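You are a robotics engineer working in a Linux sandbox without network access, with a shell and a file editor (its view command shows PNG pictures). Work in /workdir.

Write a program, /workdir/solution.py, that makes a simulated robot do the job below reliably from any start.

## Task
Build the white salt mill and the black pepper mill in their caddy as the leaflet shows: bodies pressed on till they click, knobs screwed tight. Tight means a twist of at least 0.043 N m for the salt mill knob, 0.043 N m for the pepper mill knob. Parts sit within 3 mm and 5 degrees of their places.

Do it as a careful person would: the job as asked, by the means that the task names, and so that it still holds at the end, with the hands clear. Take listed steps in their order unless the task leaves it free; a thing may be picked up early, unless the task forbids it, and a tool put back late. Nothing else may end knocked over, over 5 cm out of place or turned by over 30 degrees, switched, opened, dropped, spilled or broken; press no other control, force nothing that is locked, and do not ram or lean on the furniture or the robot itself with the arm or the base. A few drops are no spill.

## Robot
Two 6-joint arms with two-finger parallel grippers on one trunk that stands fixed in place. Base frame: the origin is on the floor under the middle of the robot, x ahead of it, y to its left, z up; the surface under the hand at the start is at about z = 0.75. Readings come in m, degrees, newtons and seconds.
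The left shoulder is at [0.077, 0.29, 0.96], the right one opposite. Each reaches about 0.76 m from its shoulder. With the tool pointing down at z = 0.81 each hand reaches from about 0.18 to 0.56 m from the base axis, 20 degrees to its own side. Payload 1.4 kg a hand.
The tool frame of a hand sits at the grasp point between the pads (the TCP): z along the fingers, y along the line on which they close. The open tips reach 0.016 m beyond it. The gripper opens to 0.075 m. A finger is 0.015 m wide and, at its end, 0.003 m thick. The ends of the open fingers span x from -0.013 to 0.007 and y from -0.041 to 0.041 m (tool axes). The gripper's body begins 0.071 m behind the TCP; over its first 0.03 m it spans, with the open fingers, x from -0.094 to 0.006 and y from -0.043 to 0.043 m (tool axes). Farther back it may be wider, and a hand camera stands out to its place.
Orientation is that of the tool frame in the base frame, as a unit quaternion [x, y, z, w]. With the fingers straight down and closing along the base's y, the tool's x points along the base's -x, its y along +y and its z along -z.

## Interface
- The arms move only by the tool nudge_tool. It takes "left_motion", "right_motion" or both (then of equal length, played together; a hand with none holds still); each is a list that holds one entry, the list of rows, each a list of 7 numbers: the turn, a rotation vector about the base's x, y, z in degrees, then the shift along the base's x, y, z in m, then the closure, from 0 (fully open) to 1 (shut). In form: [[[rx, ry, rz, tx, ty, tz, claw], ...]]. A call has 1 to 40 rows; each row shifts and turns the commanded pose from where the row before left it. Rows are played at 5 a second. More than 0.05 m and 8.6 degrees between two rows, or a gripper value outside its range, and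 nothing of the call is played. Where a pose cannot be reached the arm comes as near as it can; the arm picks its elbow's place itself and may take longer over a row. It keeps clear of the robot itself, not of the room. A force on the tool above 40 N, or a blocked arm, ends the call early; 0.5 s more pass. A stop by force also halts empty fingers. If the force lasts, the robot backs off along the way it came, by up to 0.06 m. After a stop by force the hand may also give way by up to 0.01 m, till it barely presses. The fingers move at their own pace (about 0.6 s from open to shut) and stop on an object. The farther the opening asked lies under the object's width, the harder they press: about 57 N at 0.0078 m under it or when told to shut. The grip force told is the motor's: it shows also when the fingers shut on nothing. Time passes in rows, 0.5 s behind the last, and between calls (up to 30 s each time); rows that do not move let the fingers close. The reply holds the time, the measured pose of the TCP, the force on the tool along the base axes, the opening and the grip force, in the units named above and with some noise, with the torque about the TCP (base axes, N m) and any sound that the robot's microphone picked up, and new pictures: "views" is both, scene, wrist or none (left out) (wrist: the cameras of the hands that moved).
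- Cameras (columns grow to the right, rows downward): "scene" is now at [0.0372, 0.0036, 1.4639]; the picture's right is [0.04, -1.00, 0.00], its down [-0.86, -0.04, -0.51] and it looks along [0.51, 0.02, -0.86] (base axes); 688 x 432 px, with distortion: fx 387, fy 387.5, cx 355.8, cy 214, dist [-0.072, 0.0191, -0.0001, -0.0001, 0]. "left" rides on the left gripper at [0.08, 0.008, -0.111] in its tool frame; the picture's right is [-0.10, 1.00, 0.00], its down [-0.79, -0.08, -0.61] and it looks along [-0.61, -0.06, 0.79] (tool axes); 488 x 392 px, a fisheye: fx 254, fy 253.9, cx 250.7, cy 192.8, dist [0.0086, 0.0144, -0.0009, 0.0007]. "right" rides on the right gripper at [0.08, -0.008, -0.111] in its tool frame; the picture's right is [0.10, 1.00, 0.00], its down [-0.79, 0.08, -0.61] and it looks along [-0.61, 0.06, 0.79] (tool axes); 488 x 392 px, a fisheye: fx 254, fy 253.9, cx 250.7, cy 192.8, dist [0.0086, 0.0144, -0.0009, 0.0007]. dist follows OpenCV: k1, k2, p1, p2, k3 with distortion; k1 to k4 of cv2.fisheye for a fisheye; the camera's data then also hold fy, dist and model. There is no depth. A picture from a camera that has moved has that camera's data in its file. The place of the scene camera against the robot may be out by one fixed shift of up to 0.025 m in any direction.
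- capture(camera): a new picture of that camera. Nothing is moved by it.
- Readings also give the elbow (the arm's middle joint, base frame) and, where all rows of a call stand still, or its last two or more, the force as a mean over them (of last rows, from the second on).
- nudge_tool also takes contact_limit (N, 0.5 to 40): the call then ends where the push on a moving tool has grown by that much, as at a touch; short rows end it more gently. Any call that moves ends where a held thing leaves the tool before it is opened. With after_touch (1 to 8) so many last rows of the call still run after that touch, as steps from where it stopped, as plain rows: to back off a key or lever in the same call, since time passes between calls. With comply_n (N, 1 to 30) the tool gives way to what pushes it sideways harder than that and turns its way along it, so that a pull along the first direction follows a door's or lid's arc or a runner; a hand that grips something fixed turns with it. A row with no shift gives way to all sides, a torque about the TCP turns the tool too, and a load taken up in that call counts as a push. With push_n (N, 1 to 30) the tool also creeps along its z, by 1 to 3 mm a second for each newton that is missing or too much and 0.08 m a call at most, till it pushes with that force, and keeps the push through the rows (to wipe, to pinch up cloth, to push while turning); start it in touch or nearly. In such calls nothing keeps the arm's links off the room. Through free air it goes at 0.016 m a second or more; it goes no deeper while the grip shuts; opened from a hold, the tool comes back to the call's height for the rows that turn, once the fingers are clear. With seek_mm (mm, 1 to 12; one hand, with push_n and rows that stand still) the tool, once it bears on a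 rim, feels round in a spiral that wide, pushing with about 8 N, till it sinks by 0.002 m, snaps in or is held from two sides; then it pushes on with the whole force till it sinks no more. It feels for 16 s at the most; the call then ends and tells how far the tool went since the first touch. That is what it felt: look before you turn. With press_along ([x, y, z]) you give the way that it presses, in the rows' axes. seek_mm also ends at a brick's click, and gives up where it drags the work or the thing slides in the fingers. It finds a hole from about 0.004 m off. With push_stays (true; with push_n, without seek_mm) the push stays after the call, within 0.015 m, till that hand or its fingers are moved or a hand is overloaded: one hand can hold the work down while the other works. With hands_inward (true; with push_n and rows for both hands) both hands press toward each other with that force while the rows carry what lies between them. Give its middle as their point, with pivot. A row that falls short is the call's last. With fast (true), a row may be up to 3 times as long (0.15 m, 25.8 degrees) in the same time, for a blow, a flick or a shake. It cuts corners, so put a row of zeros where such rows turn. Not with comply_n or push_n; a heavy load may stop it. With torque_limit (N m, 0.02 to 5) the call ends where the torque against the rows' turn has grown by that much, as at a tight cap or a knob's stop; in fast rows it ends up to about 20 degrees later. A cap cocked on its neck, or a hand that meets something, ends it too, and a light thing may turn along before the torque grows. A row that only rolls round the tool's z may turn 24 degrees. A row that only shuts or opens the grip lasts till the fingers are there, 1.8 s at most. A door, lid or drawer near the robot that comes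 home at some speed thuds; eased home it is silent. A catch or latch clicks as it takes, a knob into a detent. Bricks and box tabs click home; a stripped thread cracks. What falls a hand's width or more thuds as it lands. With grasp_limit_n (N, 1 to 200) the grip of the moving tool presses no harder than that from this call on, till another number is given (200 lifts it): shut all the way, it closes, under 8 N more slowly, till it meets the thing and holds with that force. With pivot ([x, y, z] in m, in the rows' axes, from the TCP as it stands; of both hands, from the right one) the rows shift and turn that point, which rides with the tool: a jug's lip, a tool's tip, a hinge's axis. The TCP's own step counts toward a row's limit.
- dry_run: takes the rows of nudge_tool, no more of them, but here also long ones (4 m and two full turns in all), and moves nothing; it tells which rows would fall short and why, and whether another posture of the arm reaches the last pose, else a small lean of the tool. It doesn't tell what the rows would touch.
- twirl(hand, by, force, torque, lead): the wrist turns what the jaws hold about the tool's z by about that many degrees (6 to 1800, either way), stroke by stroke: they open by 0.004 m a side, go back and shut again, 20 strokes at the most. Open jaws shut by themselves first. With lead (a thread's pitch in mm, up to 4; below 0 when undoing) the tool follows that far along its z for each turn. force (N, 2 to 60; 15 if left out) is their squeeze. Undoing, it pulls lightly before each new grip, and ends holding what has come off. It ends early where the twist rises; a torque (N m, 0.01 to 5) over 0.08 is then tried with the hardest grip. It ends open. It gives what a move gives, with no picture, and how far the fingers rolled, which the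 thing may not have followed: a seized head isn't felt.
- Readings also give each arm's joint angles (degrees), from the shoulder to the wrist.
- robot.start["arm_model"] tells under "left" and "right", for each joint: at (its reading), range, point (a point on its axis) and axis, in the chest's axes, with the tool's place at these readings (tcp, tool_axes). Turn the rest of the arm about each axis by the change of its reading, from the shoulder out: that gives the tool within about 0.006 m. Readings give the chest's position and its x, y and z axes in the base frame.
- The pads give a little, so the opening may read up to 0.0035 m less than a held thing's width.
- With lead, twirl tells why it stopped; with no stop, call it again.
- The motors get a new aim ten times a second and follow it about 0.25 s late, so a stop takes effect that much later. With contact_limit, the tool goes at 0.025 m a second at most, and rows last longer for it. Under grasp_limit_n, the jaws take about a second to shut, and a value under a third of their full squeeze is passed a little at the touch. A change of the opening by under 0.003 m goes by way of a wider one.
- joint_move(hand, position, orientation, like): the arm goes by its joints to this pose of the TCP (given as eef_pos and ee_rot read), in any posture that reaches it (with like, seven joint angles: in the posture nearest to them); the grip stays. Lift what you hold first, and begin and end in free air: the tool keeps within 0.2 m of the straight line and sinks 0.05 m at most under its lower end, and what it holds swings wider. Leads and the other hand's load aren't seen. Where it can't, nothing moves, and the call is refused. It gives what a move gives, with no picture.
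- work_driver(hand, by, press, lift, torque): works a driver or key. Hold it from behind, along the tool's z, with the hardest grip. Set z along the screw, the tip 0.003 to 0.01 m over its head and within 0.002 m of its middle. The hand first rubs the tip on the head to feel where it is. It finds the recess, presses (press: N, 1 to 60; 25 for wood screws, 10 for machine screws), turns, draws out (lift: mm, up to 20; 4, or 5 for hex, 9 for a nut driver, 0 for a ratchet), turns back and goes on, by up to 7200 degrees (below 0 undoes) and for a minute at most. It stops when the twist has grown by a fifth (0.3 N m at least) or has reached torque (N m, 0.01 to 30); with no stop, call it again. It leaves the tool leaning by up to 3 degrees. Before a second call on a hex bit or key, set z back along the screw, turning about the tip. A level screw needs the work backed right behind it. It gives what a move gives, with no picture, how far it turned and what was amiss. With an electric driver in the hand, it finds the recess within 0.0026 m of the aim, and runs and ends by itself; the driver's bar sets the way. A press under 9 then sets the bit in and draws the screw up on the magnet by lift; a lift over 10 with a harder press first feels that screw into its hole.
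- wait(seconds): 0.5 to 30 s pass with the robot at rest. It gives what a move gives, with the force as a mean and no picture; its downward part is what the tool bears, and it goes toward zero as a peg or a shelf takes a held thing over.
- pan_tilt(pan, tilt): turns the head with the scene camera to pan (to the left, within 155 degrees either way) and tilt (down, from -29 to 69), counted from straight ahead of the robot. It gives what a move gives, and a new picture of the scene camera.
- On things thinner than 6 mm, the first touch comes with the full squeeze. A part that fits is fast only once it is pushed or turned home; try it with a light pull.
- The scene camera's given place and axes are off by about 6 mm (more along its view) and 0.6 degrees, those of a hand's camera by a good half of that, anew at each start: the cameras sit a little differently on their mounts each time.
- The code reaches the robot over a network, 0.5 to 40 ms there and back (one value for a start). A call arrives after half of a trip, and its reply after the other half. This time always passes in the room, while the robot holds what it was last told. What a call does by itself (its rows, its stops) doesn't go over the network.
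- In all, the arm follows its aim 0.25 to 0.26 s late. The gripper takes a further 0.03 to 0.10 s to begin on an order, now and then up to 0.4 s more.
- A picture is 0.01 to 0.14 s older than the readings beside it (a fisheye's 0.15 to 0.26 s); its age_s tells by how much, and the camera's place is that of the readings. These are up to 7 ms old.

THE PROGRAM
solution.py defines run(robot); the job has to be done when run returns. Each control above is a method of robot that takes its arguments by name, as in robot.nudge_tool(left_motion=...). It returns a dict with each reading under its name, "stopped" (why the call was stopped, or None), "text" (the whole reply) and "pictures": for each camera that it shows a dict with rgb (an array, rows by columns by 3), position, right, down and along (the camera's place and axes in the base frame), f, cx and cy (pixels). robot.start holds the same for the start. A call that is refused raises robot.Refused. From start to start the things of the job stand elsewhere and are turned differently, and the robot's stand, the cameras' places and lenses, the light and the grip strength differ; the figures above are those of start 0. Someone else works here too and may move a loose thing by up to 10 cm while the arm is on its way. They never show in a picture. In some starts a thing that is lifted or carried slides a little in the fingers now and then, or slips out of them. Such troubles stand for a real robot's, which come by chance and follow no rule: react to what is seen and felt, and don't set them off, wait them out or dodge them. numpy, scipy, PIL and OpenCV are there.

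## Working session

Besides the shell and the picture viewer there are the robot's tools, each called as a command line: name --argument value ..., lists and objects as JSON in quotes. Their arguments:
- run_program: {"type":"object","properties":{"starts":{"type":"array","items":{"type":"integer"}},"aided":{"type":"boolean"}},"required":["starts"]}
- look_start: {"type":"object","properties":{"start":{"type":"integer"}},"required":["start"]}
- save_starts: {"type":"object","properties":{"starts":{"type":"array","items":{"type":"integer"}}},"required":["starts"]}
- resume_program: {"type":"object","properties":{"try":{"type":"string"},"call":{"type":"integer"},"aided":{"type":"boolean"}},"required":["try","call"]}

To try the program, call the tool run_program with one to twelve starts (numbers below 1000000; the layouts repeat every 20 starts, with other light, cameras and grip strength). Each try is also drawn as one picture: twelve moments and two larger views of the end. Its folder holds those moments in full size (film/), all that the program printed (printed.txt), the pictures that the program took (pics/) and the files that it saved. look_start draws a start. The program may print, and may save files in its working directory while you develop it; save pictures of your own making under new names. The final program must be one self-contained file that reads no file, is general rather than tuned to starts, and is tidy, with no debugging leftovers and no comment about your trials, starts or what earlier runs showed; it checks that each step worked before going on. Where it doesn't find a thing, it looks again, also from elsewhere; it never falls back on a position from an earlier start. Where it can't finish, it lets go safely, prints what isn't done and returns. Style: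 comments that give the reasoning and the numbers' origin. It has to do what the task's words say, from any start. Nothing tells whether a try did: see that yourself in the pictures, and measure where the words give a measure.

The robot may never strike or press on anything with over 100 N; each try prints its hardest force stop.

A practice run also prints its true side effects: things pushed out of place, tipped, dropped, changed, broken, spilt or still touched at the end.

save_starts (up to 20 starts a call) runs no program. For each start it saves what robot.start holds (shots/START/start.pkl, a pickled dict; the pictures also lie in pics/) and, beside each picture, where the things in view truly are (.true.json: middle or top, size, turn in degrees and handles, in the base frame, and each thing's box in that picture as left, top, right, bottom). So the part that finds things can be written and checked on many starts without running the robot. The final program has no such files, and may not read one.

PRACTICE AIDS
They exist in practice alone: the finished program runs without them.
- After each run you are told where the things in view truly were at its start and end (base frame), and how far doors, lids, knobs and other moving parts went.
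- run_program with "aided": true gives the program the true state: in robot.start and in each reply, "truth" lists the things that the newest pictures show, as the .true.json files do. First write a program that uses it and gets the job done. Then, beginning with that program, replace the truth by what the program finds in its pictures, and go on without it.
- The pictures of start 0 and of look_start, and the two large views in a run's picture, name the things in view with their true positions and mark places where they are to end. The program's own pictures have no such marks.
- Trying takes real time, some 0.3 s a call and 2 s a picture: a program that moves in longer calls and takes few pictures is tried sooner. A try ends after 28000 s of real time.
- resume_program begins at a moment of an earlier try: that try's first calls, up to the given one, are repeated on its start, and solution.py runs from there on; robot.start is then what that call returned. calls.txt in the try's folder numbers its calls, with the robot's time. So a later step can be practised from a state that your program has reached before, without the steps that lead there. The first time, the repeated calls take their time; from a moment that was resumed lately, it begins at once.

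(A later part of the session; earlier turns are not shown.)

```bash
cd /workdir; cat src/p8_hands.py
```

```text
# ---------------------------------------------------------------- moving, taking and leaving

# Where the left hand looks from, well above all parts: place, and the hand's turn from the arm's
# direction and its lean in degrees. The first four postures differ enough to gauge the arm.
LOOKOUTS = [((0.40, 0.15, 0.98), 0, 10), ((0.38, 0.08, 0.95), 50, 0), ((0.50, 0.20, 0.95), -30, 25),
            ((0.34, 0.35, 0.97), 5, 0), ((0.50, 0.33, 0.95), -70, 20), ((0.32, 0.05, 0.96), 0, 0),
            ((0.52, 0.22, 0.96), 20, 20), ((0.42, 0.25, 0.95), 60, 5), ((0.28, 0.25, 0.95), -20, -12)]


class Hands(World):
    def room(self, without=(), pieces=()):
        things = [t for t in self.known() if t not in without and not isinstance(t.parent, Arm)]
        return Room(self.clutter, things, [*pieces, *(X for arm in self.arms if arm.steadying for X in arm.pieces())])

    def look(self, arm, rows=(), free=True):
        """Play rows, come to rest, and learn from the hand's picture."""
        self.play(arm, [*rows, *arm.still(2)], views="wrist")
        if free and arm.lag() > 1.2 * DEG:
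            self.play(arm, arm.still(4), views="wrist")
        if free and rows:
            arm.learn_trail()
        return self.see(arm)

    def way_to(self, arm, p, R):
        """Rows that bring the hand through free air to a pose."""
        if not self.other(arm).steadying:
            self.rest(self.other(arm))
        goal = arm.posture_for(p, R)
        path = route(arm, goal, self.room()) if arm.leeway(goal) > -3 * DEG else None
        if path is None:
            raise Setback(f"no clear way for the {arm.name} hand")
        arm.resting = False
        return arm.rows(path)

    def rest(self, arm):
        if not arm.resting:
            self.play(arm, arm.rows(route(arm, arm.posture_for(REST * [1, arm.side, 1], DOWN), self.room(), insist=True)))
            arm.resting = True

    def rise(self, arm, by):
        p, R = arm.pose()
        return self.look(arm, arm.rows(arm.line(p + UP * by, R, step=0.011)))

    def look_round(self, lookouts, wanted=()):
        """Look over the table with both hands, or only till the wanted things are found."""
        for arm in sorted(self.arms, key=lambda arm: arm.resting):
            for place, heading, lean in lookouts:
                if wanted and all(t.known() for t in wanted):
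                    return
                p = np.array(place) * [1, arm.side, 1]
                x, y, _ = p - shoulder(arm.side)
                R = attitude(np.arctan2(y, x) + heading * arm.side * DEG, lean * DEG)
                if not arm.held and route(arm, arm.posture_for(p, R), self.room()) is not None:
                    self.check(self.look(arm, self.way_to(arm, p, R)), always=True)

    def check(self, fits, always=False):
        """Where a loose thing's outline doesn't fit in the last picture, look for it anew."""
        doubtful = [t for t, fit in fits.items() if t.parent is None and fit < 0.35]
        if doubtful or always:
            self.audit(Chart(self.view), doubtful)

    def steer(self, arm, goal, point, limits, tries=4, slant=UP):
        """Correct the tool's pose toward goal() till the miss at a point of the tool frame is
        within limits, or as small as it gets; returns that miss. A miss along slant counts as
        one in height only."""
        weights = np.diag(1 / limits)
        weights[:2, 2] = -slant[:2] / limits[:2]
        for left in range(tries, -1, -1):
            (p, R), (origin, axes) = goal(), arm.pose()
            miss = np.r_[origin - p + (axes - R) @ point, turn_vector(axes @ R.T)]
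            posture = arm.trimmed(p, R, point, weights) if left and np.linalg.norm(weights @ miss) > 1.3 else None
            if posture is None:
                return miss
            self.play(arm, arm.rows([posture]) + arm.still(1))

    def surround(self, arm, thing, grip, spin, opening):
        """Bring the open fingers down round a part, with the hand turned by spin. On the way
        check that it, and all that might be in the way, still stands where it stood."""
        def goal(rise=0.0):
            return tool_at(grip, thing.pose()[0] + UP * rise, spin)

        def go(rows):
            self.check(self.look(arm, rows))
            if any(not t.known() or np.linalg.norm(t.pose()[0] - p) > 0.02 for t, p in places.items()):
                raise Setback(f"something near the {thing.name} has been moved")

        places = {t: t.pose()[0] for t in self.known() if np.linalg.norm((t.pose()[0] - thing.pose()[0])[:2]) < 0.2}
        if not self.other(arm).steadying:
            self.rest(self.other(arm))
        arm.open_to(opening)
        go(self.way_to(arm, *goal(0.045)))
        # A thing that has only just been found again is looked at once more from above.
        if np.linalg.norm((goal()[0] - arm.pose()[0])[:2]) > 0.007:
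            go(arm.rows(arm.line(*goal(0.04))))
        go(arm.rows(arm.line(*goal(0.005), step=0.013)))
        if np.linalg.norm(self.steer(arm, goal, PAD, spread(0.9, 2), 3)[:3]) > 0.007:
            raise Setback(f"the hand doesn't get to the {thing.name}")

    def shut(self, arm, thing, force):
        rows = arm.ease()
        arm.open_to(0)
        for _ in range(4):
            self.play(arm, rows + arm.still(2), grasp_limit_n=force)
            if self.reply[arm.name + "_grasp_force"] > 0.5 * force:
                break
            rows = []
        # The pads give, so the opening reads up to 3.5 mm under the width.
        if abs(arm.opening - PARTS[thing.kind].width + 0.001) > 0.0035:
            raise Setback(f"the fingers didn't close on the {thing.name}")

    def take(self, arm, thing, grip, spin):
        """Grip a part and lift it a little."""
        part = PARTS[thing.kind]
        self.surround(arm, thing, grip, spin, part.width + 0.022)
        self.shut(arm, thing, part.force)
        # The fingers centre the part and square it to their faces.
        (p, R), (origin, axes) = thing.pose(), arm.pose()
        p, R = (p - origin) @ axes, axes.T @ R
        height = (PAD - p) @ R[:, 2]
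        middle = (p + height * R[:, 2]) * [1, 0, 1]
        R = turn_onto(R[:, 2], unit(R[:, 2] * [1, 0, 1])) @ R
        thing.attach(arm, middle - height * R[:, 2], R, spread(np.array([1.0, 0.4, 0.8]), np.array([0.5, 1.0, 0.3])))
        arm.held = thing
        self.rise(arm, 0.035)

    def upright(self, arm, p):
        """The tool pose that holds the part in the hand upright on p."""
        return tool_at(arm.grip(), p, rz(self.heading))

    def carry(self, arm, stand, costs):
        """Bring the held part to the top of a stand, with the hand turned the least awkward way."""
        if np.isinf(costs.min()):
            raise Setback(f"the {arm.held.name} can't be put down as it is held")
        self.heading = YAWS[costs.argmin()]
        self.look(arm, self.way_to(arm, *self.upright(arm, stand.p + UP * stand.rises.max())))

    def lower(self, arm, p, touch=False):
        """Bring the held part straight to p; slowly where it may touch something."""
        path = arm.line(*self.upright(arm, p), step=0.003 if touch else 0.011)
        return self.look(arm, arm.rows(path), free=not touch)

    def press(self, arm, force):
        """Push the held part down where it stands."""
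        posture, point = arm.posture(), arm.held.local()[0]
        self.play(arm, arm.rows([posture] * 4, force * np.array([0.4, 0.8, 1, 1]), point))

    def let_go(self, arm, gap=0.012):
        rows = arm.ease() + arm.still(1)
        arm.open_to(arm.opening + gap)
        arm.held = None
        self.play(arm, rows + arm.still(2))

    def table_stand(self, thing, p, room=None):
        return Stand(p, (0, 0.02, 0.045), PARTS[thing.kind].width + 0.022, room or self.room([thing]))

    def free_stands(self, thing):
        """Free places on the table for a part, the handiest for both hands first."""
        room = self.room([thing])
        places = np.array([(x, y, TABLE) for x in np.arange(0.27, 0.56, 0.035) for y in np.arange(-0.28, 0.29, 0.035)])
        places = places[room.clearance(places[:, None] + OUTWARD[::8] * 0.03 + UP * 0.003) >= 0.022]
        places = sorted(places, key=lambda p: np.hypot(p[0] - 0.36, p[1] - 0.2 * thing.pose()[0][1]))
        return [self.table_stand(thing, p, room) for p in places[:16]]

    def put_down(self, arm, stands):
        """Set the held part down at the easiest of some stands."""
        thing = arm.held
        if not stands:
            raise Setback(f"no free place for the {thing.name}")
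        stand, costs = min(((stand, stand.costs(arm, arm.grip())) for stand in stands), key=lambda pair: pair[1].min())
        self.carry(arm, stand, costs)
        self.lower(arm, stand.p + UP * 0.006)
        self.lower(arm, stand.p - UP * 0.002, touch=True)
        thing.attach(None, [*thing.pose()[0][:2], stand.p[2]], np.eye(3), spread(np.array([1.5, 1.5, 0]), 0))
        self.let_go(arm, 0.02)
        self.rise(arm, 0.045)

    def withdraw(self):
        """From wherever a step broke off: hands straight up and to rest, keeping what they carry."""
        for arm in sorted(self.arms, key=lambda arm: arm.steadying):
            if not arm.resting:
                if not arm.held:
                    self.let_go(arm, 0.018)
                arm.steadying = False
                # A finished mill stands 0.156 m high.
                lowest = arm.held.pose()[0][2] if arm.held else arm.pose()[0][2] - 0.016
                if lowest < TABLE + 0.165:
                    self.rise(arm, TABLE + 0.175 - lowest)
                self.rest(arm)
        if self.adrift:
            for arm in self.arms:
                # A move to a given pose makes the robot's aim known again.
                self.call("joint_move", hand=arm.name, position=arm.aim[0].round(4).tolist(),
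                          orientation=Rotation.from_matrix(arm.aim[1]).as_quat().tolist())
            self.adrift = False
```

```bash
cd /workdir; cat src/p1_kin.py src/p2_shapes.py src/p4_arm.py
```

```text
from collections import Counter, namedtuple
from functools import lru_cache
from itertools import product

import cv2
import numpy as np
from scipy.interpolate import PchipInterpolator
from scipy.spatial.transform import Rotation

MM, DEG = 0.001, np.pi / 180
UP = np.array([0.0, 0.0, 1.0])
TABLE = 0.75
SIDE = {"left": 1.0, "right": -1.0}


# ---------------------------------------------------------------- geometry

def unit(v):
    return v / np.maximum(np.linalg.norm(v, axis=-1, keepdims=True), 1e-12)


def skew(v):
    return np.array([[0, -v[2], v[1]], [v[2], 0, -v[0]], [-v[1], v[0], 0]])


def turn(vector):
    """Rotation matrix of a rotation vector."""
    return cv2.Rodrigues(np.array(vector, float))[0]


def turn_vector(R):
    return Rotation.from_matrix(R).as_rotvec()


def turn_onto(a, b):
    """The least rotation that lays the unit vector a on b."""
    axis = np.cross(a, b)
    return turn(unit(axis) * np.arctan2(np.linalg.norm(axis), a @ b))


def rx(a):
    return turn([a, 0, 0])


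def ry(a):
    return turn([0, a, 0])


def rz(a):
    return turn([0, 0, a])


def placed(cloud, p, R):
    """A cloud of points at one pose or at each of an array of poses."""
    return cloud @ np.swapaxes(R, -1, -2) + p[..., None, :]


def wrap(angle, period=2 * np.pi):
    return (angle + period / 2) % period - period / 2


# ---------------------------------------------------------------- the arm's chain

# Link lengths and joint ranges are those of robot.start["arm_model"]. Joint vectors here hold
# the six moving joints: swing, shoulder, elbow, wrist pitch, wrist yaw and roll.
UPPER_ARM, FOREARM, WRIST, HAND, CRANK = 0.264, (0.245, 0.06), 0.074, 0.1663, 0.044
LOWEST = np.array([-148, -88, -88, -178, -88, -118]) * DEG
HIGHEST = np.array([148, 118, 85, -2, 88, 118]) * DEG
DOWN = np.diag([-1.0, 1.0, -1.0])


def shoulder(side):
    return np.array([0.06, 0.3 * side, 0.96])


def attitude(heading, lean):
    """Tool axes with the fingers down, their tips swung toward the heading by lean."""
    return rz(heading) @ ry(-lean) @ DOWN


def forward(side, q):
    """TCP, tool axes, and a point on and the direction of each joint's axis."""
    swing = rz(q[0])
    upper, fore, wrist = (swing @ ry(a) for a in np.cumsum(q[1:4]))
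    hand = wrist @ rx(q[4])
    links = [shoulder(side), swing[:, 0] * 0.02, upper[:, 2] * UPPER_ARM,
             fore @ [FOREARM[0], 0, FOREARM[1]], -wrist[:, 2] * WRIST, np.zeros(3)]
    points = np.cumsum(links, axis=0)
    axes = np.array([UP, swing[:, 1], swing[:, 1], swing[:, 1], wrist[:, 0], hand[:, 2]])
    R = hand @ rz(q[5]) @ DOWN
    return points[5] + R @ [CRANK, 0, HAND], R, points, axes


def inverse(side, p, R):
    """Joint angles (elbow up) for a pose, or for arrays of poses; NaN beyond reach."""
    w = p - CRANK * R[..., 0] - HAND * R[..., 2] - shoulder(side)
    swing = np.arctan2(w[..., 1], w[..., 0])
    c, s = np.cos(swing)[..., None], np.sin(swing)[..., None]
    M = R @ DOWN
    ahead, across = c * M[..., 0, :] + s * M[..., 1, :], c * M[..., 1, :] - s * M[..., 0, :]
    pitch = np.arctan2(ahead[..., 2], M[..., 2, 2])
    u = np.hypot(w[..., 0], w[..., 1]) - 0.02 + WRIST * np.sin(pitch)
    v = w[..., 2] + WRIST * np.cos(pitch)
    fore = np.hypot(*FOREARM)
    c = (u * u + v * v - UPPER_ARM ** 2 - fore ** 2) / (2 * UPPER_ARM * fore)
    bend = np.arccos(np.where(np.abs(c) < 1, c, np.nan))
    lift = np.arctan2(u, v) - np.arctan2(fore * np.sin(bend), UPPER_ARM + fore * c)
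    elbow = bend - np.arctan2(*FOREARM)
    return np.stack([swing, lift, elbow, pitch - lift - elbow, -np.arcsin(np.clip(across[..., 2], -1, 1)),
                     np.arctan2(across[..., 0], across[..., 1])], axis=-1)


def leeway(q):
    """How far the joints are from their stops; a nearly straight elbow counts as a stop."""
    room = np.minimum(q - np.maximum(LOWEST, [-9, -9, -64 * DEG, -9, -9, -9]), HIGHEST - q).min(axis=-1)
    return np.nan_to_num(room, nan=-1.0)


def weight_torques(p, R, points, axes):
    """Torque of gravity on each joint (N m), with rough link masses: only its trend matters."""
    middles = np.array([*((points[1:4] + points[2:5]) / 2), points[4] + R @ [0, 0, 0.03],
                        points[4] + R @ [0.01, 0, 0.08]])
    pull = -9.81 * np.array([1.4, 1.0, 0.45, 0.35, 0.7])[:, None] * UP
    moments = np.einsum("jkx,jx->jk", np.cross(middles - points[:, None], pull), axes)
    return np.triu(moments, -1).sum(axis=1)


# ---------------------------------------------------------------- shapes

ANGLES = np.linspace(0, 2 * np.pi, 128, endpoint=False)
OUTWARD = np.c_[np.cos(ANGLES), np.sin(ANGLES), 0 * ANGLES]
ROUND = np.cross(UP, OUTWARD)


def circle(radius, z, centre=(0, 0), hole=False):
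    """Rows of edge points: place, direction along the edge, direction out of the material."""
    return np.c_[OUTWARD * radius + [*centre, z], ROUND, -OUTWARD if hole else OUTWARD]


def line(a, b, out):
    n = max(2, int(np.linalg.norm(b - a) / MM))
    return np.c_[a + (b - a) * ((np.arange(n) + 0.5) / n)[:, None], np.tile(np.r_[unit(b - a), out], (n, 1))]


class Turned:
    """A turned part, from (radius, height) points in mm: smooth walls, sharp rims and its bore."""

    def __init__(self, walls, rims=(), holes=(), bore=((0, 0),)):
        self.walls = []
        for wall in walls:
            wall = np.array(wall) * MM
            along = np.r_[0, np.cumsum(np.linalg.norm(np.diff(wall, axis=0), axis=1))]
            curve = PchipInterpolator(along, wall)
            s = np.linspace(0, along[-1], max(3, int(along[-1] / (0.7 * MM))))
            self.walls.append(np.c_[curve(s), unit(curve(s, 1))[:, ::-1] * [1, -1]])
        self.profile, self.bore = np.vstack(self.walls)[:, :2], np.array(bore) * MM
        self.radius, self.height = self.profile.max(axis=0)
        self.rims = [circle(r * MM, z * MM) for r, z in rims] + [circle(r * MM, z * MM, hole=True) for r, z in holes]
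        self.cloud = np.unique(np.vstack(self.pieces()), axis=0)

    def pieces(self, least=0.0):
        """Convex slices about 11 mm thick, none thinner than the radius least."""
        cuts = [wall[np.linspace(0, len(wall) - 1, len(wall) // 16 + 2).astype(int), :2] for wall in self.walls]
        return [np.vstack([OUTWARD[::8] * max(r, least) + UP * z for r, z in pair])
                for wall in cuts for pair in zip(wall, wall[1:])]

    def radius_at(self, z):
        return np.interp(z, self.profile[:, 1], self.profile[:, 0])

    def inside(self, X, skin=0.2 * MM):
        r, z = np.hypot(X[..., 0], X[..., 1]), X[..., 2]
        bore = np.interp(z, self.bore[:, 1], self.bore[:, 0])
        return (z > skin) & (z < self.height - skin) & (r < self.radius_at(z) - skin) & (r > bore + skin)

    def edges(self, eye):
        """The rims, and the points where the line of sight from eye grazes a wall."""
        rows = list(self.rims)
        far, bearing = np.hypot(eye[0], eye[1]) + 1e-9, np.arctan2(eye[1], eye[0])
        for wall in self.walls:
            graze = wall[:, 0] - wall[:, 3] * (eye[2] - wall[:, 1]) / np.maximum(wall[:, 2], 1e-3)
            seen = np.abs(graze) < far
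            spread = np.arccos(graze[seen] / far)
            gap = far * np.cos(ANGLES - bearing)[:, None] - graze
            j, i = np.nonzero(gap[:, :-1] * gap[:, 1:] < 0)
            share = (gap[j, i] / (gap[j, i] - gap[j, i + 1]))[:, None]
            w = np.vstack([wall[seen], wall[seen], wall[i] * (1 - share) + wall[i + 1] * share])
            a = np.r_[bearing + spread, bearing - spread, ANGLES[j]]
            out = np.c_[np.cos(a), np.sin(a), 0 * a]
            X, normal = out * w[:, :1] + UP * w[:, 1:2], out * w[:, 2:3] + UP * w[:, 3:4]
            rows.append(np.c_[X, unit(np.cross(normal, eye - X)), normal])
        return np.vstack(rows)


class Slab:
    """A block with round wells that stands on low pads, in mm."""

    def __init__(self, size, pads=0, wells=(), well_radius=0, well_depth=0):
        self.half, self.height = np.array(size[:2]) * MM / 2, size[2] * MM
        self.radius = np.hypot(*self.half)
        self.wells = np.reshape(wells, (-1, 2)) * MM
        self.well_radius, self.floor = well_radius * MM, self.height - well_depth * MM
        corners = [np.r_[self.half * k, 0] for k in ((1, 1), (-1, 1), (-1, -1), (1, -1))]
        low, top, rows = UP * pads * MM, UP * self.height, []
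        self.cloud = np.array([corner + z for corner in corners for z in (low, top)])
        for a, b in zip(corners, corners[1:] + corners[:1]):
            rows += [line(a + low, b + low, unit(a + b)), line(a + top, b + top, unit(a + b)), line(a + low, a + top, unit(a))]
        self.rows = np.vstack(rows + [circle(self.well_radius, self.height, w, hole=True) for w in self.wells])

    def pieces(self, least=0.0):
        return [self.cloud]

    def inside(self, X, skin=0.2 * MM):
        solid = (np.abs(X[..., :2]) < self.half - skin).all(-1) & (X[..., 2] > skin) & (X[..., 2] < self.height - skin)
        for well in self.wells:
            solid &= (np.linalg.norm(X[..., :2] - well, axis=-1) > self.well_radius + skin) | (X[..., 2] < self.floor)
        return solid

    def edges(self, eye):
        return self.rows


# The kit's sizes, as its outlines in the hands' pictures give them.
SHAPES = {
    "foot": Turned([[(26.1, 1), (26.1, 11.9)], [(19, 11.9), (19, 16.3), (18, 19)]],
                   [(26.1, 1), (26.1, 11.9), (18, 19), (8.1, 14)], [(14.9, 19), (4.9, 14)], [(0, 13.3), (14.9, 13.4)]),
    "ring": Turned([[(13.9, 0), (13.9, 3.8)], [(18.5, 3.8), (18.5, 13.9)]],
                   [(13.9, 0), (18.5, 3.8), (18.5, 13.9)], [(11.6, 13.9)], [(11.6, 0)]),
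    "knob": Turned([[(9.5, 0), (9.9, 4), (9.9, 10), (8.7, 14), (8.2, 14.9)], [(8.2, 14.9), (1, 17.2)]],
                   [(9.5, 0), (8.2, 14.9)]),
    "spring": Turned([[(6.15, 0), (6.15, 15.4)]], [(6.15, 0), (6.15, 15.4)]),
    "head": Turned([[(13.6, 0), (13.6, 6)], [(23.4, 7.8), (23.6, 9), (24, 15), (23.15, 22), (20.2, 28.2)],
                    [(20.2, 28.2), (14, 32), (8, 34)]], [(13.6, 0), (23.4, 7.8), (20.2, 28.2)]),
    "body": Turned([[(26, 0), (26, 10), (25, 18), (22.65, 27), (21.1, 36), (20.2, 50), (21, 63), (23.1, 76), (23.1, 88)]],
                   [(26, 0), (23.1, 88)], [(14.65, 88)], [(14.65, 0)]),
    "shaft": Turned([[(3.6, 0), (3.6, 10)], [(11.2, 10.1), (6.6, 23.8)], [(2.95, 23.8), (2.95, 122)], [(2.3, 122), (2.3, 133.7)]],
                    [(11.2, 10.1), (6.6, 23.8), (2.3, 133.7)]),
    "caddy": Slab((168, 83.6, 17.8), 1.8, [(-43, 4), (43, 4)], 27.7, 7.4),
    "holder": Slab((110, 48, 11.1)),
}

# For each part, in the leaflet's order, in mm: the height of its lower end over the foot's when
# it is home, and when it is first lined up (all from the ring on pass the shaft's tip); the
# height of the fingertips on it; and its width there. Then the grip's force in N.
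Part = namedtuple("Part", "seat high grip width force")
PARTS = {kind: Part(*np.array(sizes[:4]) * MM, sizes[4]) for kind, sizes in {
    "foot": (0, 35, 6.5, 52, 30), "shaft": (4.6, 45, 58, 5, 60), "ring": (15.5, 152, 6.5, 37, 30),
    "spring": (28.6, 154, 5, 12.5, 15), "body": (12, 152, 66, 46, 50), "head": (94.3, 158, 8.5, 48, 40),
    "knob": (128.5, 158, 4.5, 19.5, 25)}.items()}
TIP = PARTS["shaft"].seat + SHAPES["shaft"].height

# A finger's outline as its own camera sees it, from the back edge round the tip to the outer
# edge: tool x, distance outward from the pad, tool z, in mm.
FINGER = np.array([(-32.3, 0, -21.6), (-6.5, 0, 14.1), (5.5, 0, 14.7), (6.8, 2.2, 13.6), (7.5, 6.6, -14.3),
                   (9.6, 20.6, -53.8)]) * MM
FINGER_ROOT = np.array([(-60, 0, -62), (10, 0, -66), (10, 23, -64), (10, 23, -72), (-60, 23, -72)]) * MM


def finger_points(outline, opening, side):
    return (outline + [0, opening / 2, 0]) * [1, side, 1]


class Fingers:
    """The edges of both fingers in the tool frame."""

    def __init__(self, opening):
        rows = []
        for side in (-1, 1):
            corners = finger_points(FINGER, opening, side)
            rows += [line(a, b, unit(a + b - 2 * corners.mean(axis=0))) for a, b in zip(corners, corners[1:])]
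        self.rows = np.vstack(rows)

    def edges(self, eye):
        return self.rows


def box(x0, x1, y0, y1, z0, z1, gap):
    """Points about gap apart on the faces of a box given in mm."""
    X = np.stack(np.meshgrid(*(np.linspace(a, b, int((b - a) / gap) + 2)
                               for a, b in ((x0, x1), (y0, y1), (z0, z1)))), axis=-1).reshape(-1, 3)
    return X[((X == X.min(axis=0)) | (X == X.max(axis=0))).any(axis=1)] * MM


def hand_pieces(opening):
    """The hand as convex sets of points in the tool frame: fingers, body, motor and camera."""
    slices = [box(np.interp(-z, (-15, 74), (-7, -70)), 8, 0, np.interp(-z, (-15, 14, 54, 74), (3, 7, 21, 23)), z, z, 11)
              for z in (15, 9, 2, -6, -14, -24, -34, -44, -54, -64, -74)]
    fingers = [finger_points(np.vstack(pair), opening, side) for pair in zip(slices, slices[1:]) for side in (-1, 1)]
    return fingers + [box(-94, 8, -43, 43, -101, -71, 13), box(-74, -14, -30, 30, -205, -110, 22),
                      box(66, 96, -22, 22, -135, -102, 16), box(10, 66, -8, 8, -150, -120, 20)]


@lru_cache(64)
def hand_cloud(opening):
    return np.unique(np.vstack(hand_pieces(opening)), axis=0)

# ---------------------------------------------------------------- an arm

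class Arm:
    """One arm: where its tool truly is, given the readings, and how to bring it somewhere.

    The readings come from the motors. The true pose differs by an offset of each joint, a sag
    in proportion to its load, its play, and the seat of the arm's base; all are states of the
    belief, learnt from the hand's pictures. "drift" takes up the rest near the present posture.
    """

    # As the readings show: how far each joint trails its aim by friction (the shoulder the more,
    # the more it bears), how far it hangs, how exactly it comes to rest (it slips in jumps),
    # and its stiffness in N m a radian.
    FRICTION = np.array([0.2, 0.35, 0.4, 0.56, 0.42, 0.4]) * DEG
    BY_LOAD, HANG = np.array([0, 0.07, 0, 0, 0, 0]) * DEG, np.array([0, 0.15, 0, 0.1, 0.05, 0]) * DEG
    SCATTER = np.array([0.1, 0.17, 0.25, 0.17, 0.13, 0.13]) * DEG
    STIFFNESS = np.array([80, 80, 80, 10, 10, 10])
    DRIFT = np.array([0.07, 0.08, 0.1, 0.12, 0.12, 0.12]) * DEG

    def __init__(self, belief, name, reply):
        self.belief, self.name, self.side = belief, name, SIDE[name]
        self.base = Frame(belief, None, shoulder(self.side), np.eye(3), spread(10, np.array([0.3, 1.0, 0.2])))
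        self.offset = belief.add(np.full(6, 2.0 * DEG))
        self.sag = belief.add(np.array([0, 0.2, 0.2, 0.8, 0.8, 0.3]) * DEG)
        self.play = belief.add(np.array([0.25, 0.05, 0.05, 0.1, 0.15, 0.15]) * DEG)
        self.drift = belief.add(self.DRIFT)
        # The camera's given place, and the given doubt of it.
        self.camera = Frame(belief, self, [0.0804, 0.008 * self.side, -0.1113],
                            rz((90 + 5.6 * self.side) * DEG) @ rx(-37.74 * DEG), spread(3, 0.3))
        self.fingers = Thing(belief, "fingers")
        self.fingers.attach(self, np.zeros(3), np.eye(3), np.zeros(6))
        self.q, self.flank, self.closure, self.held = None, np.zeros(6), 0.0, None
        self.resting = self.steadying = False
        self.trail, self.run, self.meant = np.zeros((2, 6)), np.zeros(6), np.zeros(6)
        self.read(reply)
        self.aim = self.read_pose

    def read(self, reply):
        """Take the readings: the joint angles are given to 0.1 degrees, the TCP more finely."""
        angles = np.array(reply[self.name + "_joint angles"])[[0, 1, 3, 4, 5, 6]]
        q = (angles - [0, 0, 90, 90, 90, 0]) * [-self.side, 1, 1, 1, self.side, self.side] * DEG
        self.read_pose = (np.array(reply[self.name + "_eef_pos"]),
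                          Rotation.from_quat(reply[self.name + "_ee_rot"]).as_matrix())
        p, R, points, axes = forward(self.side, q)
        weights = 0.06 * DEG / spread(0.1, 0.05)
        J = np.c_[np.cross(axes, p - points), axes].T * weights[:, None]
        miss = np.r_[self.read_pose[0] - p, turn_vector(self.read_pose[1] @ R.T)] * weights
        q += np.linalg.solve(J.T @ J + np.eye(6), J.T @ miss)
        if self.q is not None:
            moved = q - self.q
            self.flank = np.clip(self.flank + moved / (0.3 * DEG) * (np.abs(moved) > 0.08 * DEG), -1, 1)
            self.belief.fade(self.drift, np.exp(-np.linalg.norm(moved) / 0.35 - 0.01), self.DRIFT)
        self.q, self.loads = q, weight_torques(*forward(self.side, q))
        self.opening = reply[self.name + "_grip_width"]
        self.force = np.array(reply.get(self.name + "_mean force", reply[self.name + "_force"]))
        self.moment = np.array(reply[self.name + "_moment"])

    def bent(self, loads, flank):
        x = self.belief.x
        return x[self.offset] + x[self.sag] * loads + x[self.play] * flank + x[self.drift]

    def posture(self):
        return self.q + self.bent(self.loads, self.flank)

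    def chain(self, posture=None):
        p, R, points, axes = forward(self.side, self.posture() if posture is None else posture)
        origin, seat = self.base.pose()
        root = shoulder(self.side)
        return origin + seat @ (p - root), seat @ R, origin + (points - root) @ seat.T, axes @ seat.T

    def pose(self):
        return self.chain()[:2]

    def twists(self):
        _, _, points, axes = self.chain()
        J, G = np.c_[np.cross(points, axes), axes].T, self.base.twists()
        G[:, self.offset] = G[:, self.drift] = J
        G[:, self.sag], G[:, self.play] = J * self.loads, J * self.flank
        return G

    def grip(self):
        """The held part's pose in the tool frame, leaving out its turn about its own axis."""
        place, axes = self.held.local()
        return place, (turn_onto(DOWN @ axes[:, 2], UP) @ DOWN).T

    def posture_for(self, p, R):
        """The true joint angles for a true pose, or for arrays of poses."""
        origin, seat = self.base.pose()
        return inverse(self.side, (p - origin) @ seat + shoulder(self.side), seat.T @ R)

    def leeway(self, posture):
        """Both the true joints and their readings must keep off the stops."""
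        return np.minimum(leeway(posture), leeway(posture - self.bent(self.loads, self.flank)))

    def reading_for(self, posture):
        loads = weight_torques(*forward(self.side, posture))
        q = posture - self.bent(loads, self.flank)
        # A joint that turns back first crosses its play.
        return posture - self.bent(loads, np.clip(self.flank + (q - self.q) / (0.6 * DEG), -1, 1))

    def line(self, p, R, step=0.02):
        """Postures along the straight way from here to a pose, as far as the arm reaches."""
        p0, R0 = self.pose()
        swing = turn_vector(R @ R0.T)
        n = int(max(np.linalg.norm(p - p0) / step, np.linalg.norm(swing) / (6 * DEG))) + 1
        # The last steps are shorter, so that the arm doesn't overshoot.
        shares = np.r_[1:n, n - 0.4, n - 0.13, n] / n if step > 0.006 else np.r_[1:n + 1] / n
        path = np.array([self.posture_for(p0 + (p - p0) * k, turn(swing * k) @ R0) for k in shares])
        return path[np.cumsum(self.leeway(path) < min(-3 * DEG, self.leeway(self.posture()))) == 0]

    def arc(self, point):
        """How a point of the tool frame moves for a radian of the shoulder."""
        origin, axes, points, hinges = self.chain()
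        return np.cross(hinges[1], origin + axes @ point - points[1])

    def trimmed(self, p, R, point, weights):
        """The posture nearest to a pose that a small move can be trusted to reach, or None if
        staying is as good. Each joint that moves adds its scatter, so few are moved. The miss
        (shift and turn) is taken at a point of the tool frame and multiplied by weights."""
        origin, axes, points, hinges = self.chain()
        J = weights @ np.c_[np.cross(hinges, origin + axes @ point - points), hinges].T
        miss = weights @ np.r_[p - origin + (R - axes) @ point, turn_vector(R @ axes.T)]
        best, least = None, miss @ miss
        for moved in list(product((0, 1), repeat=6))[1:]:
            step = np.linalg.solve((J * moved).T @ (J * moved) + np.eye(6) / (8 * DEG) ** 2, (J * moved).T @ miss)
            cost = np.sum((J @ step - miss) ** 2) + np.sum((J * moved * self.SCATTER) ** 2)
            if cost < least and self.leeway(self.posture() + step) > -3 * DEG:
                best, least = self.posture() + step, cost
        return best

    def friction(self):
        return self.FRICTION + self.BY_LOAD * np.abs(self.loads)

    def rows(self, path, push=0.0, point=np.zeros(3)):
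        """Rows for nudge_tool through postures. Each moving joint is aimed beyond its waypoint
        by its friction; a joint that has nowhere to go is aimed where it stands. For a downward
        push (N, one value or one for each posture) at a point of the tool frame, each joint is
        aimed farther by what it yields, so that the soft wrist doesn't turn it sideways."""
        rows, last, run = [], self.q, np.zeros(6)
        for posture, force in zip(path, np.broadcast_to(push, len(path))):
            q = self.reading_for(posture)
            moving = np.abs(q - last) > 0.07 * DEG
            step = moving * (q - last)
            run, last = step + run * (run * step >= 0), last + step
            p, R, points, axes = forward(self.side, q)
            friction = self.FRICTION + self.BY_LOAD * np.abs(weight_torques(p, R, points, axes))
            give = -force * np.cross(axes, p + R @ point - points)[:, 2] / self.STIFFNESS
            trail = self.trail[(run > 0).astype(int), range(6)]
            way = np.where(run != 0, np.sign(run), np.clip(give / (0.3 * DEG), -1, 1))
            rows += self.aim_at(q + way * (friction + trail) - self.HANG + give)
            self.run, self.meant = run, q
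        return rows

    def learn_trail(self):
        """After a move through free air: note how far the joints that ran stopped short."""
        k = np.nonzero(np.abs(self.run) > 1.5 * DEG)[0]
        short = np.sign(self.run) * np.clip(self.meant - self.q, -0.6 * DEG, 0.6 * DEG)
        self.trail[(self.run[k] > 0).astype(int), k] += 0.4 * short[k]
        self.trail = np.clip(self.trail, -0.6 * self.FRICTION, 1.2 * self.FRICTION)

    def aim_at(self, q):
        """Rows that bring the aim to these joint angles. The robot takes shifts to 0.1 mm, so
        they are rounded here, or the aim would wander unnoticed."""
        start, goal = inverse(self.side, *self.aim), np.clip(q, LOWEST + 0.3 * DEG, HIGHEST - 0.3 * DEG)
        start = self.q if np.isnan(start).any() else start
        for n in range(1 + int(np.abs(goal - start).max() / (12 * DEG)), 200):
            steps, (p, R) = [], self.aim
            for k in range(1, n + 1):
                place, axes = forward(self.side, start + (goal - start) * k / n)[:2]
                steps.append(np.r_[(turn_vector(axes @ R.T) / DEG).round(2), (place - p).round(4)])
                p, R = p + steps[-1][3:], turn(steps[-1][:3] * DEG) @ R
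            if (np.linalg.norm(np.reshape(steps, (-1, 2, 3)), axis=2) < [8.4, 0.048]).all():
                break
        self.aim = p, R
        return [[*map(float, step), self.closure] for step in steps]

    def lag(self):
        """How far the joints are from their aim, beyond what friction explains."""
        return np.nan_to_num(np.max(np.abs(inverse(self.side, *self.aim) - self.q) - self.friction()))

    def open_to(self, width):
        self.closure = float(np.clip(1 - width / 0.075, 0, 1))

    def ease(self):
        """Rows that take the strain off the joints, so that they neither creep nor spring."""
        return self.rows([self.posture()])

    def still(self, count):
        return [[0.0] * 6 + [self.closure]] * count

    def pieces(self, posture=None, opening=None):
        """The whole arm as convex sets of points in the room; its links are about 0.09 m thick."""
        p, R, points, _ = self.chain(posture)
        middles = np.vstack([np.linspace(a, b, 4, endpoint=False) for a, b in zip(points[1:4], points[2:5])] + [points[4]])
        balls = middles[:, None] + 0.047 * unit(box(-1, 1, -1, 1, -1, 1, 1))
        return [placed(X, p, R) for X in hand_pieces(opening or self.opening)] + [np.vstack(pair) for pair in zip(balls, balls[1:])]

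    def mask(self, view):
        """Leave the hand's own fingers, carriage and body out of its picture."""
        p, R = self.pose()
        for side in (-1, 1):
            corners = np.vstack([FINGER, FINGER_ROOT])
            view.cover(finger_points(corners, self.opening, side) @ R.T + p, 3)
        for y0, y1, x, z in ((-0.07, 0.07, 0.007, -0.069), (-0.04, 0.023, 0.009, -0.064)):
            ys = np.linspace(y0, y1, 9) if x < 0.01 else (np.linspace(y0, y1, 9) + self.opening / 2) * self.side
            view.cover(np.array([(x, y, depth) for y in ys for depth in (z, -0.16)]) @ R.T + p, 3)
```

```bash
cd /workdir; cat src/p6_world.py src/p7_plan.py
```

```text
# ---------------------------------------------------------------- the robot and what it knows

MILLS = ("salt", "pepper")
SOCKETS = np.array([(-30, 0, 2), (30, 0, 2)]) * MM
# What tells the slabs' two ends apart: the caddy's white lettering, and the salt shaft's white cone.
MARKS = {"caddy": box(-65, 65, -37, -28, 18, 18, 3), "holder": box(-34, -26, -4, 4, 14, 20, 3)}
# How light things are, as the logarithm of their ratio to the wood.
TONES = {"salt": (-0.1, 2), "pepper": (-4, -0.15), "spring": (-0.6, 0.2), "salt knob": (0.1, 2), "pepper knob": (-4, -0.6),
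         "caddy": (-0.9, 0.6), "holder": (-0.75, 0.15)}
# Things that are looked for together, as they look alike, and how clearly they must stand out.
LOOKALIKES = {("caddy",): 0.55, ("holder",): 0.65, ("body",): 0.6, ("foot", "head"): 0.68, ("ring",): 0.68,
              ("knob",): 0.65, ("spring",): 0.5}


class Setback(Exception):
    """A step didn't work out as planned; the job goes on from what is then seen."""


class World:
    """The robot's calls, and the belief about arms, cameras and things that follows from them."""

    def __init__(self, robot):
        self.robot, self.reply, self.heard, self.adrift = robot, robot.start, "", False
        self.rng = np.random.default_rng(0)
        self.belief = Belief()
        self.arms = [Arm(self.belief, name, robot.start) for name in SIDE]
        self.head = Frame(self.belief)
        self.caddy, self.holder = Thing(self.belief, "caddy"), Thing(self.belief, "holder")
        self.parts = [Thing(self.belief, kind, mill) for kind in PARTS for mill in MILLS]
        self.things = [self.caddy, self.holder, *self.parts]
        for mill, socket in zip(MILLS, SOCKETS):
            self.part(mill, "shaft").attach(self.holder, socket, np.eye(3), spread(0.6, np.array([0.4, 0.4, 0])))
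        # Of all else on the table, in cells of 8 mm: how high it can be, and where something was seen.
        self.ceiling, self.suspect = np.full(GRID[::4, ::4].shape[:2], 0.5), False
        self.clutter = np.zeros(CELLS, np.float32)

    def part(self, mill, kind):
        return next(t for t in self.parts if (t.mill, t.kind) == (mill, kind))

    def other(self, arm):
        return self.arms[arm is self.arms[0]]

    def known(self):
        return [t for t in self.things if t.known()]

    # ------------------------------------------------ calls

    def call(self, tool, **arguments):
        try:
            self.reply = getattr(self.robot, tool)(**arguments)
        except self.robot.Refused as refusal:
            self.lose_aim(refusal)
        for arm in self.arms:
            arm.read(self.reply)
        self.heard += " ".join(line for line in self.reply["text"].split("\n") if line.startswith("heard"))
        return self.reply

    def lose_aim(self, why):
        """After a stop the robot's aim is only known to lie near the readings."""
        for arm in self.arms:
            arm.aim = arm.read_pose
        self.adrift = True
        raise Setback(why)

    def play(self, arm, rows, views="none", **options):
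        for first in range(0, len(rows), 40):
            reply = self.call("nudge_tool", **{arm.name + "_motion": [rows[first:first + 40]]},
                              views=views if first + 40 >= len(rows) else "none", **options)
            why = reply["stopped"] or "out of reach" in reply["text"] and "a pose was out of reach"
            thing = arm.held
            if thing and ("left the tool" in str(why) or arm.opening < 0.4 * PARTS[thing.kind].width):
                thing.found, arm.held, why = False, None, f"the {thing.name} slipped out of the fingers"
            if why:
                self.lose_aim(why)

    # ------------------------------------------------ following things by their edges

    def take_in(self, view, things, solid=True):
        """Fit the things' outlines to a picture and learn from those that fit; returns how well
        each thing in view fits, from 0 to 1."""
        def traced():
            solids = [(t.shape, *t.pose()) for t in things if solid]
            traces = [t for t in (Trace(view, thing, solids) for thing in things) if len(t.points) >= 10]
            for trace in traces:
                trace.linearise()
            return traces

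        prior, traces = self.belief.x.copy(), traced()
        doubt = np.array([t.doubt() for t in traces])
        if (doubt > 2).any():
            search(self.belief, view, traces, self.rng)
        for reaches in ((4, 2.5), (2, 1.5)):
            traces = traced()
            if traces:
                P = settle(self.belief, view, traces, prior, reaches)
        good = [t for t in traces if t.support > 0.3]
        # After a wide search a middling fit may be chance.
        if not good or np.median(doubt) > 6 and np.mean([t.support for t in traces]) < 0.45:
            self.belief.x = prior
        else:
            self.belief.P = P if len(good) == len(traces) else settle(self.belief, view, good, prior, (1.5,))
        view.refresh()
        return {t.thing: t.support for t in traces}

    def follow_slide(self, view, thing):
        """Note if a held part has slid along its axis."""
        p, R = thing.pose()
        points, normals = outline(view, thing.shape, p, R, [(thing.shape, p, R)])
        if len(points) < 10:
            return
        shifts = np.arange(-30, 11) * MM
        uv = view.project(placed(points, p + np.outer(shifts, R[:, 2]), R)).reshape(len(shifts), -1, 2)
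        merits = view.edge_score(uv, normals, 2).mean(axis=1)
        if merits.max() > merits[np.abs(shifts) < 1.5 * MM].max() + 0.06:
            thing.p += thing.local()[1][:, 2] * shifts[merits.argmax()]
            self.belief.loosen(thing.block, spread(np.array([1.2, 0.2, 1.2]), np.array([0.3, 2, 0.3])))

    def see(self, arm):
        """Learn from the hand's picture in the last reply."""
        self.view = view = View(self.reply["pictures"][arm.name], arm.camera)
        if arm.opening > 0.06 and not arm.held:
            arm.fingers.shape = Fingers(arm.opening)
            self.take_in(view, [arm.fingers], solid=False)
            view.responses.clear()
        arm.mask(view)
        for X in self.other(arm).pieces():
            view.cover(X, 1)
        if arm.held:
            self.follow_slide(view, arm.held)
        self.fits = self.take_in(view, self.known())
        for foot in self.parts[:2]:
            if foot.parent is self.caddy:
                # The well leaves the foot 1.6 mm each way.
                off = self.belief.x[foot.block][:2]
                off *= 1.8 * MM / max(np.linalg.norm(off), 1.8 * MM)
        return self.fits

    # ------------------------------------------------ finding things by their colour

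    def pin(self, view, thing, p, R):
        """Set a thing on the table where it shows in a picture. That ties it to the camera, to
        about a pixel, and so it shares the doubt of the camera's place."""
        slab = isinstance(thing.shape, Slab)
        thing.attach(None, p, R, spread(np.array([200, 200, 0]), np.array([0, 0, 90 * slab])))
        X = placed(thing.shape.cloud[::4] if slab else UP[None] * thing.shape.height / 2, p, R)
        self.belief.confirm(view.flow(X).reshape(-1, 6) @ (thing.twists() - view.camera.twists()) / 0.8)

    def discover(self, chart):
        """Look for all that is missing, large things first, as they hide and resemble the most."""
        for thing in self.known():
            chart.explain(thing)
        for kinds, least in LOOKALIKES.items():
            while offers := [offer for kind in kinds for offer in self.offers(chart, kind, least)]:
                _, thing, p, R = max(offers, key=lambda offer: offer[0])
                self.pin(chart.view, thing, p, R)
                for t in self.known():
                    if thing in t.carriers():
                        chart.explain(t)
        self.carve(chart)

    def offers(self, chart, kind, least):
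        """The sightings that suit a missing thing of a kind: merit, thing and pose."""
        missing, shape = [t for t in self.things if t.kind == kind and not t.found], SHAPES[kind]
        for score, p, R in chart.sightings(shape, least) if missing else ():
            edges, p, R = chart.sharpen(shape, p, R)
            tone = np.median(chart.lightness(placed(shape.cloud * [0.8, 0.8, 1], p, R)))
            for thing in missing:
                if kind in MARKS:
                    # Parts may hide the marks later on, but then the former turn is known.
                    ways, former = (R, rz(np.pi) @ R), thing.pose()
                    R = max(ways, key=lambda R: R[:, 0] @ former[1][:, 0] if former[0].any()
                            else chart.lightness(placed(MARKS[kind], p, R)).mean())
                darkest, lightest = TONES.get(kind) or TONES.get(thing.name) or TONES[thing.mill]
                if darkest < tone < lightest:
                    # A foot's many fine rims show less clearly than a head's few.
                    yield score + edges + 0.17 * (kind == "foot"), thing, p, R

    def audit(self, chart, things):
        """Check that things still stand where they are thought to, and look for the missing."""
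        for thing in things:
            chart.explained[:] = 0
            for t in self.known():
                if thing not in t.carriers():
                    chart.explain(t)
            p, R = thing.pose()
            score, place = chart.match(chart.evidence(), thing.shape, p, R, 12)
            thing.found = chart.filled(thing) > 0.35 and (score < 0.5 or np.linalg.norm(place - p) < 0.007)
        chart.explained[:] = 0
        self.discover(chart)

    def carve(self, chart):
        """Bound the height of all that isn't of the kit: nothing stands where wood shows through."""
        kit = cv2.dilate(chart.explained, disc(4)) > 0
        strange = cv2.morphologyEx(np.uint8(chart.seen & (chart.odd > 0.3) & ~kit), cv2.MORPH_OPEN, disc(2))
        # Closing fills what shows through a clear thing.
        strange = cv2.dilate(cv2.morphologyEx(strange, cv2.MORPH_CLOSE, disc(12)), disc(2)) > 0
        clear = np.pad(chart.seen[1:-1, 1:-1] & ~strange[1:-1, 1:-1], 1)
        for height in np.r_[0:0.1:0.01, 0.1:0.25:0.02]:
            cells = cell(chart.shadow(GRID[::4, ::4] + UP * height) * CELL + CORNER)
            self.ceiling[clear[cells[..., 0], cells[..., 1]] & (self.ceiling > height)] = height
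        # The robot's own base shows before the table's edge.
        self.suspect = self.suspect | (strange & (GRID[..., 0] > 0.24))[::4, ::4]
        tops = np.where(self.suspect & (self.ceiling > 0), TABLE + self.ceiling + 0.005, 0)
        self.clutter = np.roll(np.kron(tops, np.ones((4, 4))), (-2, -2), (0, 1)).astype(np.float32)

    def overview(self):
        """Check and find things with the head's camera; both hands must be at rest."""
        picture = self.call("pan_tilt", pan=0, tilt=52)["pictures"]["scene"]
        first = not self.head.p.any()
        if first:
            axes = np.array([picture[axis] for axis in ("right", "down", "along")]).T
            self.head.attach(None, picture["position"], Rotation.from_matrix(axes).as_matrix(), spread(13, 0.5))
        view = View(picture, self.head)
        for arm in self.arms:
            for X in arm.pieces():
                view.cover(X, 15 if first else 4)
        self.audit(Chart(view), [t for t in self.known() if t.parent is None])

# ---------------------------------------------------------------- keeping clear

REST = np.array([0.2, 0.33, 1.0])  # the left hand's resting place, out of the head's view


class Room:
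    """A height map of all that stands on the table, swollen by several margins."""

    MARGINS = np.array([0, 4, 8, 14, 22, 32]) * MM

    def __init__(self, clutter, things, pieces=()):
        # A thin rod counts as thicker, so that it can't slip between the hand's points.
        pieces, tops = [*pieces, *(X for thing in things for X in thing.pieces(0.006))], np.zeros_like(clutter)
        for X in sorted(pieces, key=lambda X: X[:, 2].max()):
            fill(tops, cell(X), X[:, 2].max())
        self.levels = np.dstack([cv2.dilate(np.maximum(tops, clutter), disc(round(m / CELL))) for m in self.MARGINS])

    def clearance(self, X):
        """The least gap of each set of points (the last axis but one) to any thing."""
        cells = cell(X)
        above = (X[..., 2:].astype(np.float32) - self.levels[cells[..., 0], cells[..., 1]]).min(axis=-2)
        return np.minimum(above, self.MARGINS).max(axis=-1)


def robot_gap(arm, X):
    """The gap of sets of points to the trunk and to the other hand at its resting place."""
    x, y = X[..., 0], X[..., 1] * arm.side
    return np.minimum(np.hypot(x, y) - 0.13, np.hypot(x - REST[0] + 0.02, y + REST[1]) - 0.12).min(axis=-1)


def link_cloud(points):
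    """Points under the wrist and the forearm, which are about 0.09 m thick."""
    middles = np.vstack([np.linspace(points[2], points[3], 6), points[4:5]])
    return (middles[:, None] + 0.045 * np.vstack([OUTWARD[::16] * 0.8 - UP * 0.6, -UP])).reshape(-1, 3)


def route(arm, goal, room, insist=False):
    """Postures from here to the goal posture, by way of one or two raised ones, spaced by how
    near they pass to anything. If no way is clear: None, or with insist the clearest one."""
    cloud = hand_cloud(round(max(arm.opening, 0.075 * (1 - arm.closure)), 3))
    if arm.held:
        cloud = np.vstack([cloud, placed(arm.held.shape.cloud, *arm.held.local())])

    def survey(postures):
        chains = [arm.chain(q) for q in postures]
        X = np.array([np.vstack([placed(cloud, p, R), link_cloud(points)]) for p, R, points, _ in chains])
        return X, np.min([room.clearance(X), robot_gap(arm, X), X[..., 2].min(axis=1) - TABLE], axis=0)

    def leg(a, b):
        span = np.abs(b - a) @ [0.5, 0.45, 0.35, 0.25, 0.18, 0.12]
        gaps = survey(np.linspace(a, b, int(span / 0.025) + 2))[1]
        return span * (1 + 12 * np.mean((1 - gaps / 0.032) ** 2)) + 100 * (gaps.min() < least)

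    def raised(q):
        """Postures above q with the same pitch of the hand, as far as the wrist allows."""
        tucks = np.array([(25, -25), (5, -5), (0, -25), (-15, 20)]) * DEG
        choices = [q[1:3] + share * (tuck - q[1:3]) for tuck in tucks for share in (0.3, 0.6, 1)]
        choices += [q[1:3] + np.array(step) * DEG for step in ((-7, 0), (-15, 0), (-8, -12), (-18, -18), (-28, 0))]
        out = np.array([[q[0], a, b, min(q[1:4].sum() - a - b, -9 * DEG), *q[4:]] for a, b in choices])
        return [q, *out[arm.leeway(out) > 2 * DEG]]

    start = arm.posture()
    least = min(0.008, survey([start, goal])[1].min() - MM)
    ups, downs = ([(leg(end, q), q) for q in raised(end)] for end in (start, goal))
    ways = sorted((c + d + np.abs(b - a) @ [0.5, 0.45, 0.35, 0.25, 0.18, 0.12], i, j)
                  for i, (c, a) in enumerate(ups) for j, (d, b) in enumerate(downs))
    best, corners = np.inf if insist else 100, None
    for bound, i, j in ways:
        if bound >= best:
            break
        cost = ups[i][0] + downs[j][0] + leg(ups[i][1], downs[j][1])
        if cost < best:
            best, corners = 0.95 * cost, [start, ups[i][1], downs[j][1], goal]
    if corners is None:
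        return None
    # The arm trails its rows and so cuts corners by about half a row: rows are short where it
    # is tight, and toward the end, so that the arm comes to rest without swinging.
    fine = np.vstack([np.linspace(a, b, int(np.abs(b - a).max() / DEG) + 2) for a, b in zip(corners, corners[1:])])
    X, gaps = survey(fine)
    steps = np.linalg.norm(np.diff(X[:, :len(cloud)], axis=0), axis=2).max(axis=1)
    to_go = np.cumsum(steps[::-1])[::-1]
    pace = np.minimum(np.clip(1.5 * gaps[1:], 0.012, 0.05), 0.012 + 0.5 * to_go)
    clock = np.r_[0, np.cumsum(np.maximum(steps / pace, np.abs(np.diff(fine, axis=0)).max(axis=1) / (7 * DEG)) + 1e-9)]
    ticks = np.linspace(0, clock[-1], int(clock[-1]) + 2)[1:]
    return np.stack([np.interp(ticks, clock, joint) for joint in fine.T], axis=1)


# ---------------------------------------------------------------- choosing a grip

YAWS = np.arange(48) * 7.5 * DEG
SPINS = np.array([rz(a) for a in YAWS])
LEANS = np.arange(-35, 61, 5) * DEG
PAD = np.array([0, 0, 0.008])  # the middle of the pads' square ends, in the tool frame


def grip_on(kind, lean):
    """A part's pose in the tool frame when the fingers lean so to its axis, with their lowest
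    corner at the part's grip height."""
    height = PARTS[kind].grip + 0.0065 * np.cos(lean) + 0.0068 * abs(np.sin(lean))
    axes = attitude(0, lean).T
    return PAD - height * axes[:, 2], axes


def tool_at(grip, p, R):
    """The tool's pose that gives a gripped part this pose (or these poses)."""
    axes = R @ grip[1].T
    return p - axes @ grip[0], axes


class Stand:
    """A place where the hand takes or leaves a part: its lower end is at p, and it goes
    straight through the given heights over p. The whole hand must keep off the room; what the
    part sits on or slides over (own) only concerns the hand's body."""

    def __init__(self, p, rises, opening, room, own=None):
        self.p, self.rises, self.room, self.own = p, np.array(rises), room, own
        self.cloud = hand_cloud(min(opening, 0.075))

    def costs(self, arm, grip, reserve=0.0):
        """How awkward each turn of the hand is; infinite where the hand can't reach or hasn't
        room. A plan keeps a reserve, as the grip never comes out quite as planned."""
        places, axes = tool_at(grip, self.p, SPINS)
        places = places + UP * self.rises[:, None, None]
        postures = arm.posture_for(places, np.broadcast_to(axes, (*places.shape, 3)))
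        spare = arm.leeway(postures).min(axis=0)
        costs, k = np.full(len(axes), np.inf), np.nonzero(spare > 1.5 * DEG * reserve)[0]
        if len(k):
            X = placed(self.cloud, places[:, k], axes[k])
            body = X[0][:, self.cloud[:, 2] < -0.06]
            gap = np.min([*self.room.clearance(X), robot_gap(arm, body), body[..., 2].min(axis=-1) - TABLE - 0.004], axis=0)
            if self.own:
                gap = np.minimum(gap, 2 * self.own.clearance(body))
            cost = (2 * np.maximum(1 - spare[k] / (12 * DEG), 0) ** 2 + 3 * np.maximum(1 - gap / 0.022, 0) ** 2
                    + 0.12 * postures[0, k, 5] ** 2)
            costs[k] = np.where(gap > 0.0015 + 0.002 * reserve, cost, np.inf)
        return costs

    def table(self, arms, kind, leans=LEANS):
        """The costs for each arm, lean and turn."""
        return np.array([[self.costs(arm, grip_on(kind, lean), 1.0) for lean in leans] for arm in arms])


def best_grip(pick, put):
    """From two tables: the least cost of one grip for both places, and its arm, lean and
    turn at the first place, as indices. A steep hand is stiffer and sees the fit from above."""
    costs = pick.min(axis=2) + put.min(axis=2) + 0.3 * (LEANS / (40 * DEG)) ** 2
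    k = np.unravel_index(costs.argmin(), costs.shape)
    return costs[k], *k, pick[k].argmin()


def over_span(table, count):
    """The cost of turning from each turn through the next count steps clockwise."""
    return np.max([np.roll(table, k, axis=-1) for k in range(count + 1)], axis=0)


def widest_stroke(table):
    """The lean, first turn and number of steps of the widest easy stroke in one arm's table."""
    for count in range(24, 1, -1):
        costs = over_span(table, count) + 0.3 * (LEANS[:, None] / (40 * DEG)) ** 2
        lean, first = np.unravel_index(costs.argmin(), costs.shape)
        if costs[lean, first] < 1.2 + 6 / count:
            return lean, first, count
    return 0, 0, 0
```

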